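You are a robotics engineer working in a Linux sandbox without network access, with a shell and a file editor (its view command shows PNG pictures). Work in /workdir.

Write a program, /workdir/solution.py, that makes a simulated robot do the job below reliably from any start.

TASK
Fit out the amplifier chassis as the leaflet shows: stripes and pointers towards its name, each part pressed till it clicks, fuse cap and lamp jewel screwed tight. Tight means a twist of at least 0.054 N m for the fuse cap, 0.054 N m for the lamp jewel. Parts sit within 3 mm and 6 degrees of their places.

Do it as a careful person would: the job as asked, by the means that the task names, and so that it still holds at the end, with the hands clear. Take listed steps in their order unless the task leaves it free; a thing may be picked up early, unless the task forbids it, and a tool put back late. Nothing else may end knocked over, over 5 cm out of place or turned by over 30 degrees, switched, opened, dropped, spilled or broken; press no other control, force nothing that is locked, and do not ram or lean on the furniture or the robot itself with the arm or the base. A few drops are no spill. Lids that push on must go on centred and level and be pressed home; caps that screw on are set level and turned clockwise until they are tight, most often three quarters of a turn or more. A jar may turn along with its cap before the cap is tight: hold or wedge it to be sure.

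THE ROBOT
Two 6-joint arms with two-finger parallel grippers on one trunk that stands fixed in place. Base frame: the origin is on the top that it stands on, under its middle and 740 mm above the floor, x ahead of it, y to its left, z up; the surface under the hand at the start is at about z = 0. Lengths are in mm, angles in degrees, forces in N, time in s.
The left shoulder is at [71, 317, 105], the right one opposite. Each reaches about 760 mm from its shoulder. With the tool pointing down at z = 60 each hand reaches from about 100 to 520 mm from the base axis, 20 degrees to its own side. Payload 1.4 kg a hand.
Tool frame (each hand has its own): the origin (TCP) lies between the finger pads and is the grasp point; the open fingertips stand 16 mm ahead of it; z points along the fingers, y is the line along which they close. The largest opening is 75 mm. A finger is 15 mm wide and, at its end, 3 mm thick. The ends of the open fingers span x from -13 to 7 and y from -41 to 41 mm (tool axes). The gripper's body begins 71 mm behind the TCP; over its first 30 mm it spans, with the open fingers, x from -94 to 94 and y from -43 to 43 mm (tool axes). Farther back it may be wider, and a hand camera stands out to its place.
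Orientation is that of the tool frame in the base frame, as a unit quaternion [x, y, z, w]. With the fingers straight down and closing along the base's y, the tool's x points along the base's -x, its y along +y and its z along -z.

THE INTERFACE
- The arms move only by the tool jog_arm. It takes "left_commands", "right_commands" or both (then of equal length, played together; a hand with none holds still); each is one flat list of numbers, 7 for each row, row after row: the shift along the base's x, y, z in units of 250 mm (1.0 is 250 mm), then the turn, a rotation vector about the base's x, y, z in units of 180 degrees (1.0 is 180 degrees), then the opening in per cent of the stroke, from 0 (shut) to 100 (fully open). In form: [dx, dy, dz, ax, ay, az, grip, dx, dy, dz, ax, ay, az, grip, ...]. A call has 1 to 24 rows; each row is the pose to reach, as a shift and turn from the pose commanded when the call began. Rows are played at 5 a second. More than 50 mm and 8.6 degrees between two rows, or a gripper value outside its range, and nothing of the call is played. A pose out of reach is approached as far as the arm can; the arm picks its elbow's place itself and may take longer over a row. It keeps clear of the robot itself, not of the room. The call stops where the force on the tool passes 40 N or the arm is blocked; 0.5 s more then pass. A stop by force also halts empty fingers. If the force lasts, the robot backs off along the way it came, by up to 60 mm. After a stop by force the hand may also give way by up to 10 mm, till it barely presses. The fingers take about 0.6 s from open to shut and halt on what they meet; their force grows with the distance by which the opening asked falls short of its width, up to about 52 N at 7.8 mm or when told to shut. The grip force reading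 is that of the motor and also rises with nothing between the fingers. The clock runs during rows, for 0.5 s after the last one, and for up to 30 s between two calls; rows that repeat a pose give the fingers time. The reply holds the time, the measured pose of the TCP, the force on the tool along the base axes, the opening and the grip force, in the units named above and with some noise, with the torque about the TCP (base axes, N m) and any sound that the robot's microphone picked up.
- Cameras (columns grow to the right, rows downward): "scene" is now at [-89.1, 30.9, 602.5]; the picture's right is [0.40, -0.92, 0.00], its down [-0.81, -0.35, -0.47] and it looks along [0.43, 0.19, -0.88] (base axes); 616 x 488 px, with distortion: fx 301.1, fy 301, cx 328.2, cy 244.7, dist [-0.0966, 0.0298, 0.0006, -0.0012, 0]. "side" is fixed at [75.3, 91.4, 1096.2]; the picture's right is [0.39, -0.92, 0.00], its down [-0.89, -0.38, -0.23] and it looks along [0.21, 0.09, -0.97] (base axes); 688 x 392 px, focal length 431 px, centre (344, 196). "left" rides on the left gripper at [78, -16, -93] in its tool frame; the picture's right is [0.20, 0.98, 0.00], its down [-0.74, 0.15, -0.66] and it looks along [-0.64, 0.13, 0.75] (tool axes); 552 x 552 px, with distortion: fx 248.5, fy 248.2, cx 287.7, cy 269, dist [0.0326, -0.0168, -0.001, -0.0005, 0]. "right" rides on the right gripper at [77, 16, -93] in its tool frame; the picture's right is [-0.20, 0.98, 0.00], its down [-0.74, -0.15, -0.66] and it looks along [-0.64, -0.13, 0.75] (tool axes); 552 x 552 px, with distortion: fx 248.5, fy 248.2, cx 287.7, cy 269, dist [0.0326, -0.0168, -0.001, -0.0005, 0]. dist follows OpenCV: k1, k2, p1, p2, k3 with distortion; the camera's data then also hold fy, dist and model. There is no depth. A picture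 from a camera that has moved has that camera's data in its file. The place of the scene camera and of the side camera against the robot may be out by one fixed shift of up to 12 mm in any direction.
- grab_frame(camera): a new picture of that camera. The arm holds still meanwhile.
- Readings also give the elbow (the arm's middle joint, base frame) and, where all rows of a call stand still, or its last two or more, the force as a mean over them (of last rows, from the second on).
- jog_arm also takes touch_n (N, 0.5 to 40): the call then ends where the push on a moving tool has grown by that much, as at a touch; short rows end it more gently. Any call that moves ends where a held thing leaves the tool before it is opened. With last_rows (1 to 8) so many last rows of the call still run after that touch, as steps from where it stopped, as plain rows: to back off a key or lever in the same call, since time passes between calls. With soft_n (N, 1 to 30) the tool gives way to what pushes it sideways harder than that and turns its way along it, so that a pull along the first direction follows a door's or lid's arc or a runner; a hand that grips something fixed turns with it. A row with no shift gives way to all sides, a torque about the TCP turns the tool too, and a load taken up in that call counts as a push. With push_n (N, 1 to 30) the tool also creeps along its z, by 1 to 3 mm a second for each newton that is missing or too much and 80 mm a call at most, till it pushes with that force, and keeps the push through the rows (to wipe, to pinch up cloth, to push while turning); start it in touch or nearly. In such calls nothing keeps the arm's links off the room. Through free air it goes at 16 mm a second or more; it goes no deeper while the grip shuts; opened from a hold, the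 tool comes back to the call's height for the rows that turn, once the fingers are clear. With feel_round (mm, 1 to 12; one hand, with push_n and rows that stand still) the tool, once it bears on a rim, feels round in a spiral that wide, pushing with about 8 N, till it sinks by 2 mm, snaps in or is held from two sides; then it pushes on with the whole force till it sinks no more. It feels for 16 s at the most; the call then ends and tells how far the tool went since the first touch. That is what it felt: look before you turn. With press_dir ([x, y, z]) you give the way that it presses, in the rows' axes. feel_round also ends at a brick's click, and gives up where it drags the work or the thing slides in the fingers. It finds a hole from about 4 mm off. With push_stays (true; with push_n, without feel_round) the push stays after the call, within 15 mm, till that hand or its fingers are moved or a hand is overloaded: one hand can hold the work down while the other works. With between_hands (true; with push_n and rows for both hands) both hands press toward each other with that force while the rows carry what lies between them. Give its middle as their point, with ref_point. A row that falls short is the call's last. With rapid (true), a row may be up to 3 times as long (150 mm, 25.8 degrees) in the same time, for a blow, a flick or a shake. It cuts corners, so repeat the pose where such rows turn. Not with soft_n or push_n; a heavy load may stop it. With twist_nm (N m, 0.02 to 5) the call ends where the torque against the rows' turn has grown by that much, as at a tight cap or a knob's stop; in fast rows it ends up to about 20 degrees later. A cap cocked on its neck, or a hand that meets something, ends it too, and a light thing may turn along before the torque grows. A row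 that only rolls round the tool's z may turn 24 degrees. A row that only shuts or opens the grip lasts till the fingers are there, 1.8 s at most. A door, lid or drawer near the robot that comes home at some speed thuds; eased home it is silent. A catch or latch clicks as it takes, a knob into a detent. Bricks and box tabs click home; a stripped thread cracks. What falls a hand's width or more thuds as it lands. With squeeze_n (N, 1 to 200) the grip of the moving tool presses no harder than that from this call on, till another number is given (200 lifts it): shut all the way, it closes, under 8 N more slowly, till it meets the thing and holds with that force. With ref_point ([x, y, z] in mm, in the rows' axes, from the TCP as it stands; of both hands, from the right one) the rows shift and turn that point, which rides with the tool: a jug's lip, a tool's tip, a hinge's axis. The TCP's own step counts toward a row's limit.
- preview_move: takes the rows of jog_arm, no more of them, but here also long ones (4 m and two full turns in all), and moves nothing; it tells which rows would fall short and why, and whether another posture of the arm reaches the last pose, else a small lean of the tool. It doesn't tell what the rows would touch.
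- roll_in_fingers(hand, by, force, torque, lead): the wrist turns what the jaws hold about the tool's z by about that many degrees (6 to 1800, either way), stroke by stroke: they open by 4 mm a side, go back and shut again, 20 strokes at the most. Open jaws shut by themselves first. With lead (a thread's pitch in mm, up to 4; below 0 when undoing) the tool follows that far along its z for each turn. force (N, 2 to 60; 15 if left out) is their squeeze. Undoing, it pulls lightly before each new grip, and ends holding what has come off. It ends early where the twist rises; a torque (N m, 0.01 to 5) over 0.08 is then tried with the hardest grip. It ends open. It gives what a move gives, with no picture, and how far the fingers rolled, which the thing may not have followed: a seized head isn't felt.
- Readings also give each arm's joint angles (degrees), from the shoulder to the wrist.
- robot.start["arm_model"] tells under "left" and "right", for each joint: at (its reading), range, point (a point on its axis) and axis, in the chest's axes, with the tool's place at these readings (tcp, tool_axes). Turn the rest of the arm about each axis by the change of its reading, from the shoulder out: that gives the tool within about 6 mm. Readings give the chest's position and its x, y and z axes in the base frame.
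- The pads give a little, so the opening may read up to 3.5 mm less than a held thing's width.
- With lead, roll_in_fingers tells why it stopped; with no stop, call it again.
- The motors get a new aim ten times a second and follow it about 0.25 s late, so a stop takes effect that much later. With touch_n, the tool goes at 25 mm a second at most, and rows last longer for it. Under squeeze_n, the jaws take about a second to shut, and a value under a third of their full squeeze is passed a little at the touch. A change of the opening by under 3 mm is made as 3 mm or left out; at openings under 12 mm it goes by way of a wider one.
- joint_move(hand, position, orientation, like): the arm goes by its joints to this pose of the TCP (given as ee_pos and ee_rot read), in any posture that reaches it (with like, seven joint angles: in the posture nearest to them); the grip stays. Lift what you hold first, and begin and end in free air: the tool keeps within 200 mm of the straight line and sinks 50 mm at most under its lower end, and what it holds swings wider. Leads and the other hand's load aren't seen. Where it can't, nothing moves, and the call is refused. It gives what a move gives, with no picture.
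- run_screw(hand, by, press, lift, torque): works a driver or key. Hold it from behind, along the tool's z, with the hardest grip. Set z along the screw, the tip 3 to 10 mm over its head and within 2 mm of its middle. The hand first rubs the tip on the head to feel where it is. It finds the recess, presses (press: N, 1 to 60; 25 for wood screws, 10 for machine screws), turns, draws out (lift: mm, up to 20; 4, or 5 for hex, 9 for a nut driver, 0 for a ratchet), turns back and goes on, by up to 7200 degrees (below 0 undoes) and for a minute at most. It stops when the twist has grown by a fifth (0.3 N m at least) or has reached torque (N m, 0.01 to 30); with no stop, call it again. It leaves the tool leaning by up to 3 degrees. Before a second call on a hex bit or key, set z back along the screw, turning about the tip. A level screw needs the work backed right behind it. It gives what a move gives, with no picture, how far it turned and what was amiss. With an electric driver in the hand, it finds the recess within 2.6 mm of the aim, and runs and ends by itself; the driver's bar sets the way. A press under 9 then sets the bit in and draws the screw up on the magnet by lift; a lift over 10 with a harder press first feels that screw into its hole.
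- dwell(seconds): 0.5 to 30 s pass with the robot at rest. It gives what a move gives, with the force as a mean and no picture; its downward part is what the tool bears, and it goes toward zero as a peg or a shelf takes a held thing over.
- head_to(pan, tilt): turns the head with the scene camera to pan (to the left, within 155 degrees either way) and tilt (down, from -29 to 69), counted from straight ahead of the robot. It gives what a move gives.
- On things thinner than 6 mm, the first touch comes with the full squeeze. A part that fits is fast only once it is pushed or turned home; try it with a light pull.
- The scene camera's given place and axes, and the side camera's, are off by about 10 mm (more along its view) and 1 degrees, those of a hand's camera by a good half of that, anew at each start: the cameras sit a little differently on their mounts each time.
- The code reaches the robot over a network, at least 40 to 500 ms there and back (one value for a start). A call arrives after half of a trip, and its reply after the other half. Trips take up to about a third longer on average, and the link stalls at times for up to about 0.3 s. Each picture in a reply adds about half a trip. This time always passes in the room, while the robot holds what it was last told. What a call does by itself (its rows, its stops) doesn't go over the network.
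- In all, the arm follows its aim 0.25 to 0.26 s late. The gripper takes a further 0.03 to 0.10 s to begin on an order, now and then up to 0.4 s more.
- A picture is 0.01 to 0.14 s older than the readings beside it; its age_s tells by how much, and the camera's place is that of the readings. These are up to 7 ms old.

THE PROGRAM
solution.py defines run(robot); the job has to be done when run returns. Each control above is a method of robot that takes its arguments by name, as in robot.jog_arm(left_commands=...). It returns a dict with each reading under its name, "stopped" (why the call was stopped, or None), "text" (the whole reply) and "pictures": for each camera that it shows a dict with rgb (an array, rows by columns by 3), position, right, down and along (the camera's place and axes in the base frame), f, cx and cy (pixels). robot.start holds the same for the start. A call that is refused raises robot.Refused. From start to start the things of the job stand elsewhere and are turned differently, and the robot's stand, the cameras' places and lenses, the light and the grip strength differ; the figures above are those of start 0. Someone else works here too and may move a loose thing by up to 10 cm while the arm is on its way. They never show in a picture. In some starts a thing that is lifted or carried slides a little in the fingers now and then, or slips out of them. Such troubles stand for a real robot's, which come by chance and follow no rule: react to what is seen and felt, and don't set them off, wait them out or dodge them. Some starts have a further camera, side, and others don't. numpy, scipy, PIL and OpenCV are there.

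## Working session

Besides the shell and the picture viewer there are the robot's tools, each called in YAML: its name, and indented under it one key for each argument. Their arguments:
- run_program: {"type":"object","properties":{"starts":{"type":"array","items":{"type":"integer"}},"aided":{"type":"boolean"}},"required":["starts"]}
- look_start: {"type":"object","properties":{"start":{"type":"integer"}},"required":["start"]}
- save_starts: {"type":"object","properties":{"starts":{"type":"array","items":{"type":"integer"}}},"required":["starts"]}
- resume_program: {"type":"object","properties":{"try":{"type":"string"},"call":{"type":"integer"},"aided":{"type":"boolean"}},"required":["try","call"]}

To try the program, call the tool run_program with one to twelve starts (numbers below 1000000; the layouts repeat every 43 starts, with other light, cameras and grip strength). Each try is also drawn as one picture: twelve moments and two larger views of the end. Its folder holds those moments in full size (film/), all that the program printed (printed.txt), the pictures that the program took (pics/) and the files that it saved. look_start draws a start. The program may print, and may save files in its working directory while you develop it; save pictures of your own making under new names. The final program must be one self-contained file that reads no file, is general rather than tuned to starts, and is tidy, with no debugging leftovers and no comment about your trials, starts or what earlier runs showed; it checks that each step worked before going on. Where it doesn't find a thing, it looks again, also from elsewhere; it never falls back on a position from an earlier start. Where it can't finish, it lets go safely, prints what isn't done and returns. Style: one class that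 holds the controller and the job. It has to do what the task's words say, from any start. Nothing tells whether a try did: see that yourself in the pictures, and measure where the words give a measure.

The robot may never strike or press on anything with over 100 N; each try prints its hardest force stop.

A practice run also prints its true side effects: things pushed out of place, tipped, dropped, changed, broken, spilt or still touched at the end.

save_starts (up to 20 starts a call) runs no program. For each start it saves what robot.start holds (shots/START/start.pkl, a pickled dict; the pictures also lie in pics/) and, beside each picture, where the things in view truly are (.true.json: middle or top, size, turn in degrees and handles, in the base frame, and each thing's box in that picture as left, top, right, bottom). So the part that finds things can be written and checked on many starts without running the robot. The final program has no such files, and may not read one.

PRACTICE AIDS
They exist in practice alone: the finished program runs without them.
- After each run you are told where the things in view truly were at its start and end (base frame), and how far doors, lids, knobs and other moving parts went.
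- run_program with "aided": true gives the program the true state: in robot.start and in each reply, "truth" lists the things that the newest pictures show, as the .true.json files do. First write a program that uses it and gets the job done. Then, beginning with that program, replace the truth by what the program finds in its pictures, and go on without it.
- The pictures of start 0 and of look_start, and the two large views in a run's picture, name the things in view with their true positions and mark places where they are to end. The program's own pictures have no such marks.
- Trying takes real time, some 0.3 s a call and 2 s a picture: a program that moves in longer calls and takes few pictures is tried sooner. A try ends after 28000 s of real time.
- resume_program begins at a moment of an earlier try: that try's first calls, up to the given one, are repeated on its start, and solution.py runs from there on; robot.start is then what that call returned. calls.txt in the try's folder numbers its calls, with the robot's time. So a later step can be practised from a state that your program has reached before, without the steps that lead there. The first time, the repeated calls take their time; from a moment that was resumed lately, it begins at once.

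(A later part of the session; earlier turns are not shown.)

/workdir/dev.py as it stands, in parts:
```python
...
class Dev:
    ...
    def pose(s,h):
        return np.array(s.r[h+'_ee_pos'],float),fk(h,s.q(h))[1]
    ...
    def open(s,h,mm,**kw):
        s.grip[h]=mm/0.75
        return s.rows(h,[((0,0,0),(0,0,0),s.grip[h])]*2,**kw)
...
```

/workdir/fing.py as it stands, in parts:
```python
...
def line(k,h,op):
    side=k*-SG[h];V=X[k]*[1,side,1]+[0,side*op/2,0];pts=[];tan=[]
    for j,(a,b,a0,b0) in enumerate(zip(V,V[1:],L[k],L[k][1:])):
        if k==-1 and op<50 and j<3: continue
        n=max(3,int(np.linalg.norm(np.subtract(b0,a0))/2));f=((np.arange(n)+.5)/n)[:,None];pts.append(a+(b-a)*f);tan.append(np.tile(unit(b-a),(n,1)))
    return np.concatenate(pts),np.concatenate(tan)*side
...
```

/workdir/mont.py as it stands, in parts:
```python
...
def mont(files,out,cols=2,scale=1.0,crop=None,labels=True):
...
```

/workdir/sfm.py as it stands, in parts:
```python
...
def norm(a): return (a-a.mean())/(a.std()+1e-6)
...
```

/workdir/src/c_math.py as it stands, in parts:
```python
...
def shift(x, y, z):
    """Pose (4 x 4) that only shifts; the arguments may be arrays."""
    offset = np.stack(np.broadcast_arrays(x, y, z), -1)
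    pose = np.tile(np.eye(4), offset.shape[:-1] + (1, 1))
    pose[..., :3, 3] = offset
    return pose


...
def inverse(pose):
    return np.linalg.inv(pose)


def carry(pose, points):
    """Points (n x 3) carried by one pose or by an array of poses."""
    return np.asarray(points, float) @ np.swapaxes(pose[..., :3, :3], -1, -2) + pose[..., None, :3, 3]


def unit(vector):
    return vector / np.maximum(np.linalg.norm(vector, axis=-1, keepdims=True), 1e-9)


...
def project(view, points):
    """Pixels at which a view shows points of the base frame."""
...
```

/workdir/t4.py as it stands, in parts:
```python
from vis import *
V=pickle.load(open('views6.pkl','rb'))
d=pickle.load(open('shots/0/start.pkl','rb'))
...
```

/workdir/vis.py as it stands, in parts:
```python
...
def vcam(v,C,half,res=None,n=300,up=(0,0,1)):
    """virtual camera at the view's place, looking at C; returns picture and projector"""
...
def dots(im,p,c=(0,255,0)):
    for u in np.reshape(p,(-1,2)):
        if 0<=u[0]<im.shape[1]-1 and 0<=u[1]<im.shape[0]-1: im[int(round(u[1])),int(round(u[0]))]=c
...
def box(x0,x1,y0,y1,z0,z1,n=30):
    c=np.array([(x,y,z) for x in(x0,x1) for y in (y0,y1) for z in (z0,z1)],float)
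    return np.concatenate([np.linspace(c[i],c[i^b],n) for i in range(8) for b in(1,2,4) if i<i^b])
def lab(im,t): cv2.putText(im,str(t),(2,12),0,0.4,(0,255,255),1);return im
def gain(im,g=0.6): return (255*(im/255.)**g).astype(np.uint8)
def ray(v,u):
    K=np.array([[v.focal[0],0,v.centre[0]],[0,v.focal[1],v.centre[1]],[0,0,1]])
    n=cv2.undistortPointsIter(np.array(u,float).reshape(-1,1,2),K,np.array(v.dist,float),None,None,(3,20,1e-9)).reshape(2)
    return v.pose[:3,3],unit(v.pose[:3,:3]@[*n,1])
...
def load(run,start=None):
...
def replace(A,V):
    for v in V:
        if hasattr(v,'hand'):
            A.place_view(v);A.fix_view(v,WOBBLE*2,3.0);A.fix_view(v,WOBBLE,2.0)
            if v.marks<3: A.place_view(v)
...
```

View /workdir/v/a.png

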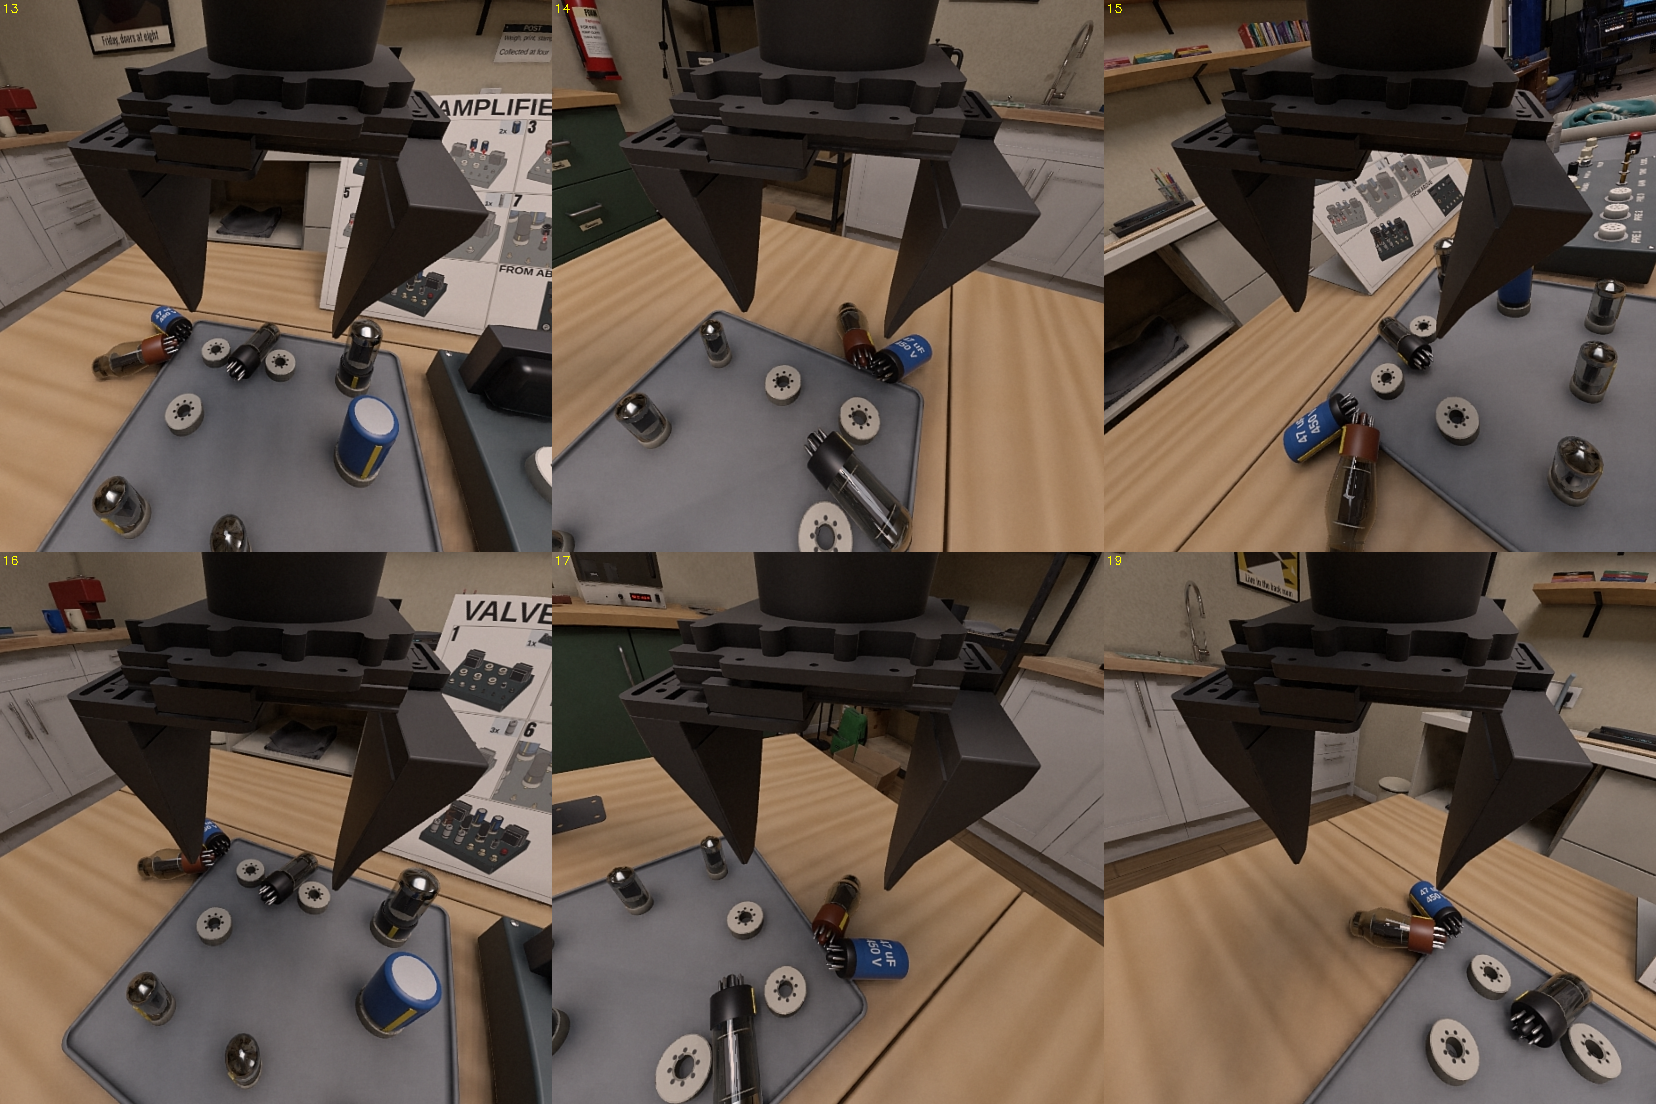

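```bash
cd /workdir; python3 - <<'E'
from vis import *
A,V=load(8,42);replace(A,V)
W=A.chassis@shift(-340,-100,-50)
ims=[]
for C,ii,h in [((439,561,24),(14,15,17),50),((385,577,21),(15,17,19),58),((425,442,21),(14,15,17),55),((340,490,15),(13,15,19),26)]:
    for i in ii:
        im,pr=vcam(V[i],carry(W,[C])[0],h,n=400);ims.append(lab(gain(im),i))
mont.mont(ims,'v/a.png',4)
print([t for t in V[15].truth if t['tilt']>5])
E
```

```text
[{'name': 'filter capacitor', 'centre': [439.0, 561.0, 24.0], 'size': [33.0, 33.0, 74.0], 'yaw': 50.0, 'tilt': 103, 'foot_top_z': [-1.0, 49.0]}, {'name': 'rectifier valve', 'centre': [385.0, 577.0, 21.0], 'size': [39.0, 39.0, 98.0], 'yaw': 18.0, 'tilt': 101, 'foot_top_z': [-15.0, 57.0]}, {'name': 'power valve', 'centre': [425.0, 442.0, 21.0], 'size': [32.0, 32.0, 88.0], 'yaw': -98.0, 'tilt': 92, 'foot_top_z': [1.0, 41.0]}]
```

View /workdir/v/a.png

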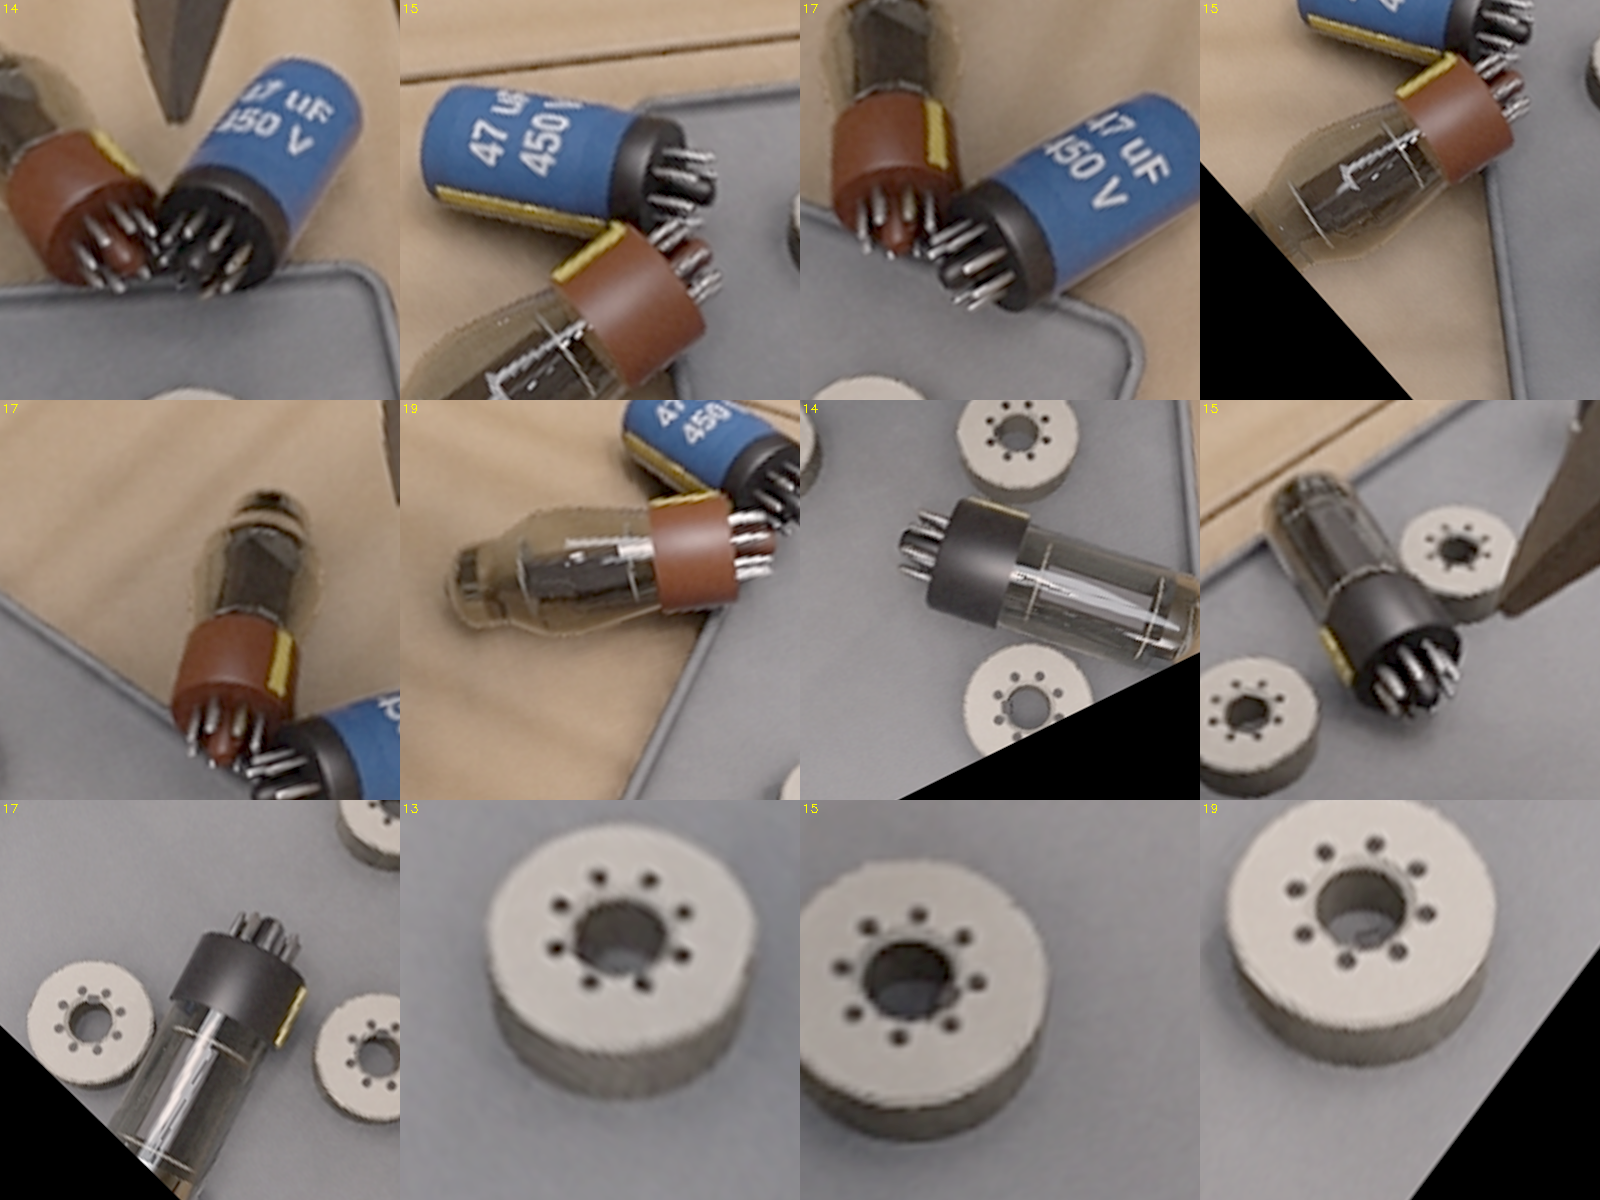

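```bash
cd /workdir; cat >> vis.py <<'E'
def axis_frame(foot,top):
    z=unit(np.array(top,float)-foot);x=unit(np.cross([0.01,1,0.02],z));T=shift(*foot);T[:3,:3]=np.c_[x,np.cross(z,x),z];return T
def side(v,T,H,R=24,res=0.2,lo=-8):
    e=carry(inverse(T),[v.pose[:3,3]])[0];s=unit(np.array([-e[1],e[0],0]))
    z=np.arange(H+12,lo,-res);r=np.arange(-R,R,res)
    P=z[:,None,None]*[0,0,1]+r[None,:,None]*s
    uv=project(v,carry(T,P)).astype(np.float32);im=gain(cv2.remap(v.rgb.astype(np.uint8),uv[...,0],uv[...,1],cv2.INTER_CUBIC))[...,::-1].copy()
    for zz in range(0,int(H)+1,5):
        y=int(round((H+12-zz)/res));cv2.line(im,(0,y),(12 if zz%10 else 6,y),(0,255,0),1)
        if zz%10==0: cv2.putText(im,str(zz),(7,y+4),0,0.35,(0,255,255),1)
    def pr(X):
        d=X-e;n=np.cross(s,[0,0,1]);Y=e+d*((-e@n)/(d@n))[:,None];return np.c_[(Y@s+R)/res,(H+12-Y[:,2])/res]
    return im,pr,e
E
python3 - <<'E'
from vis import *
import dev
A,V=load(8,42);replace(A,V)
W=A.chassis@shift(-340,-100,-50)
ims=[]
def lying(i,C,h,a,b,za,zb,H):
    pr=vcam(V[i],carry(W,[C])[0],h,n=400)[1];p=[]
    for u,z in ((a,za),(b,zb)):
        o,d=pr.ray(u);p.append(o+d*(z-o[2])/d[2])
    im,_,e=side(V[i],axis_frame(*p),98);print(np.linalg.norm(p[0]-p[1]),e);ims.append(im)
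lying(19,(385,577,21),58,(376,144),(45,185),30,12,98)
lying(15,(439,561,24),50,(315,183),(30,140),32,16,74)
lying(14,(425,442,21),55,(100,143),(420,228),22,20,88)
V6=pickle.load(open('views6.pkl','rb'))
for i,p in ((0,(-77,230,-41)),(1,(77,390,-43)),(0,(77,310,-43)),(6,(-77,310,-41))):
    im,_,e=side(V6[i],shift(*p),98);ims.append(im);print(e)
mont.mont(ims,'v/a.png',7)
ims=[]
for i,p in ((5,(-77,-230,-45)),(6,(-77,-310,-45)),(7,(-77,-390,-45)),(8,(0,-310,-45)),(9,(77,-310,-45))):
    im,_,e=side(V[i],A.chassis@shift(*p),64,R=20,res=.125,lo=-14);ims.append(im);print(e)
mont.mont(ims,'v/b.png',5)
E
```

```text
100.22583107768624 [259.81 -84.9   15.66]
79.56812124732033 [-126.99  227.91  -67.19]
91.28274717465509 [-227.56  -61.97   41.42]
[-119.67   48.8   220.07]
[-192.03 -121.33  223.78]
[-273.67  -31.2   222.07]
[ -87.13 -223.03  235.85]
[-186.58   50.45  122.52]
[-103.49  -51.    172.33]
[-97.24 -60.59 152.92]
[-125.67  -47.82  172.1 ]
[-113.05   18.56  164.2 ]
```

View /workdir/v/a.png

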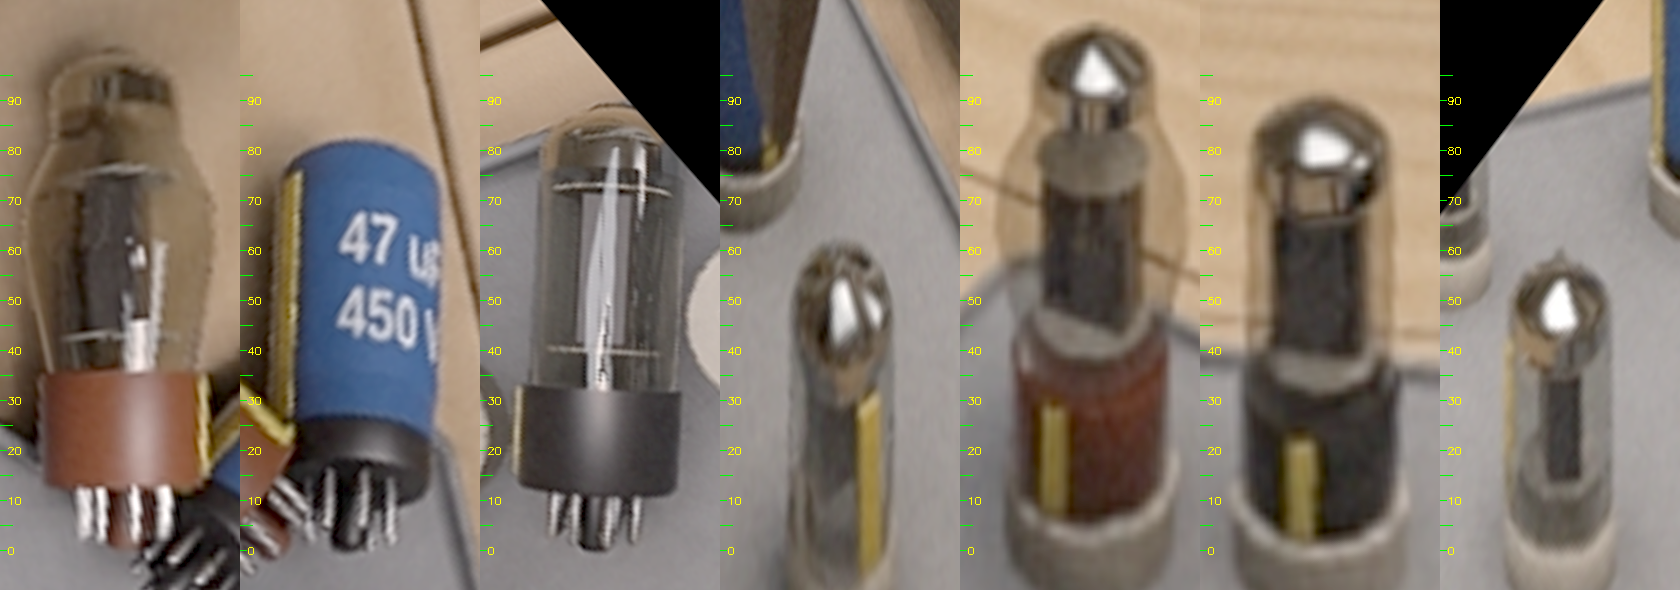

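View /workdir/v/b.png

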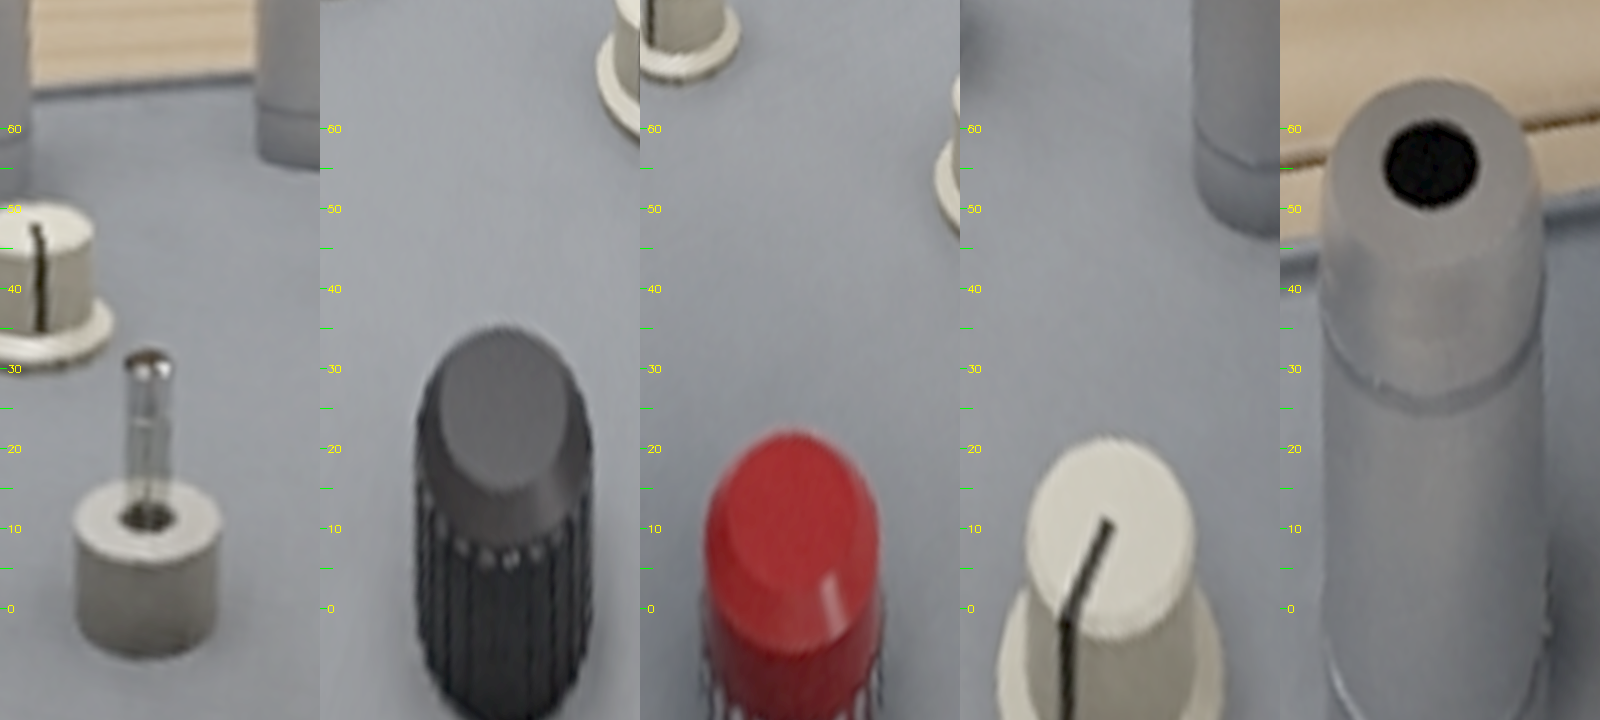

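```bash
cd /workdir; python3 - <<'E'
from vis import *
V=pickle.load(open('views6.pkl','rb'))
ims=[]
for i,C in [(0,(-122,180,-45)),(6,(-122,180,-45)),(6,(122,180,-45)),(0,(-122,438,-45)),(1,(-122,438,-45)),(43,(122,-180,-45)),(10,(122,-180,-45)),(41,(-122,-180,-45))]:
    im,pr=vcam(V[i],C,22,n=400);im=gain(im,.8);ims.append(lab(im,i))
    s=np.sign(C[1]);dots(im,pr(box(-127,127,s*310-133,s*310+133,-50,-40,n=200)))
mont.mont(ims,'v/a.png',4)
E
```

```text
(no output)
```

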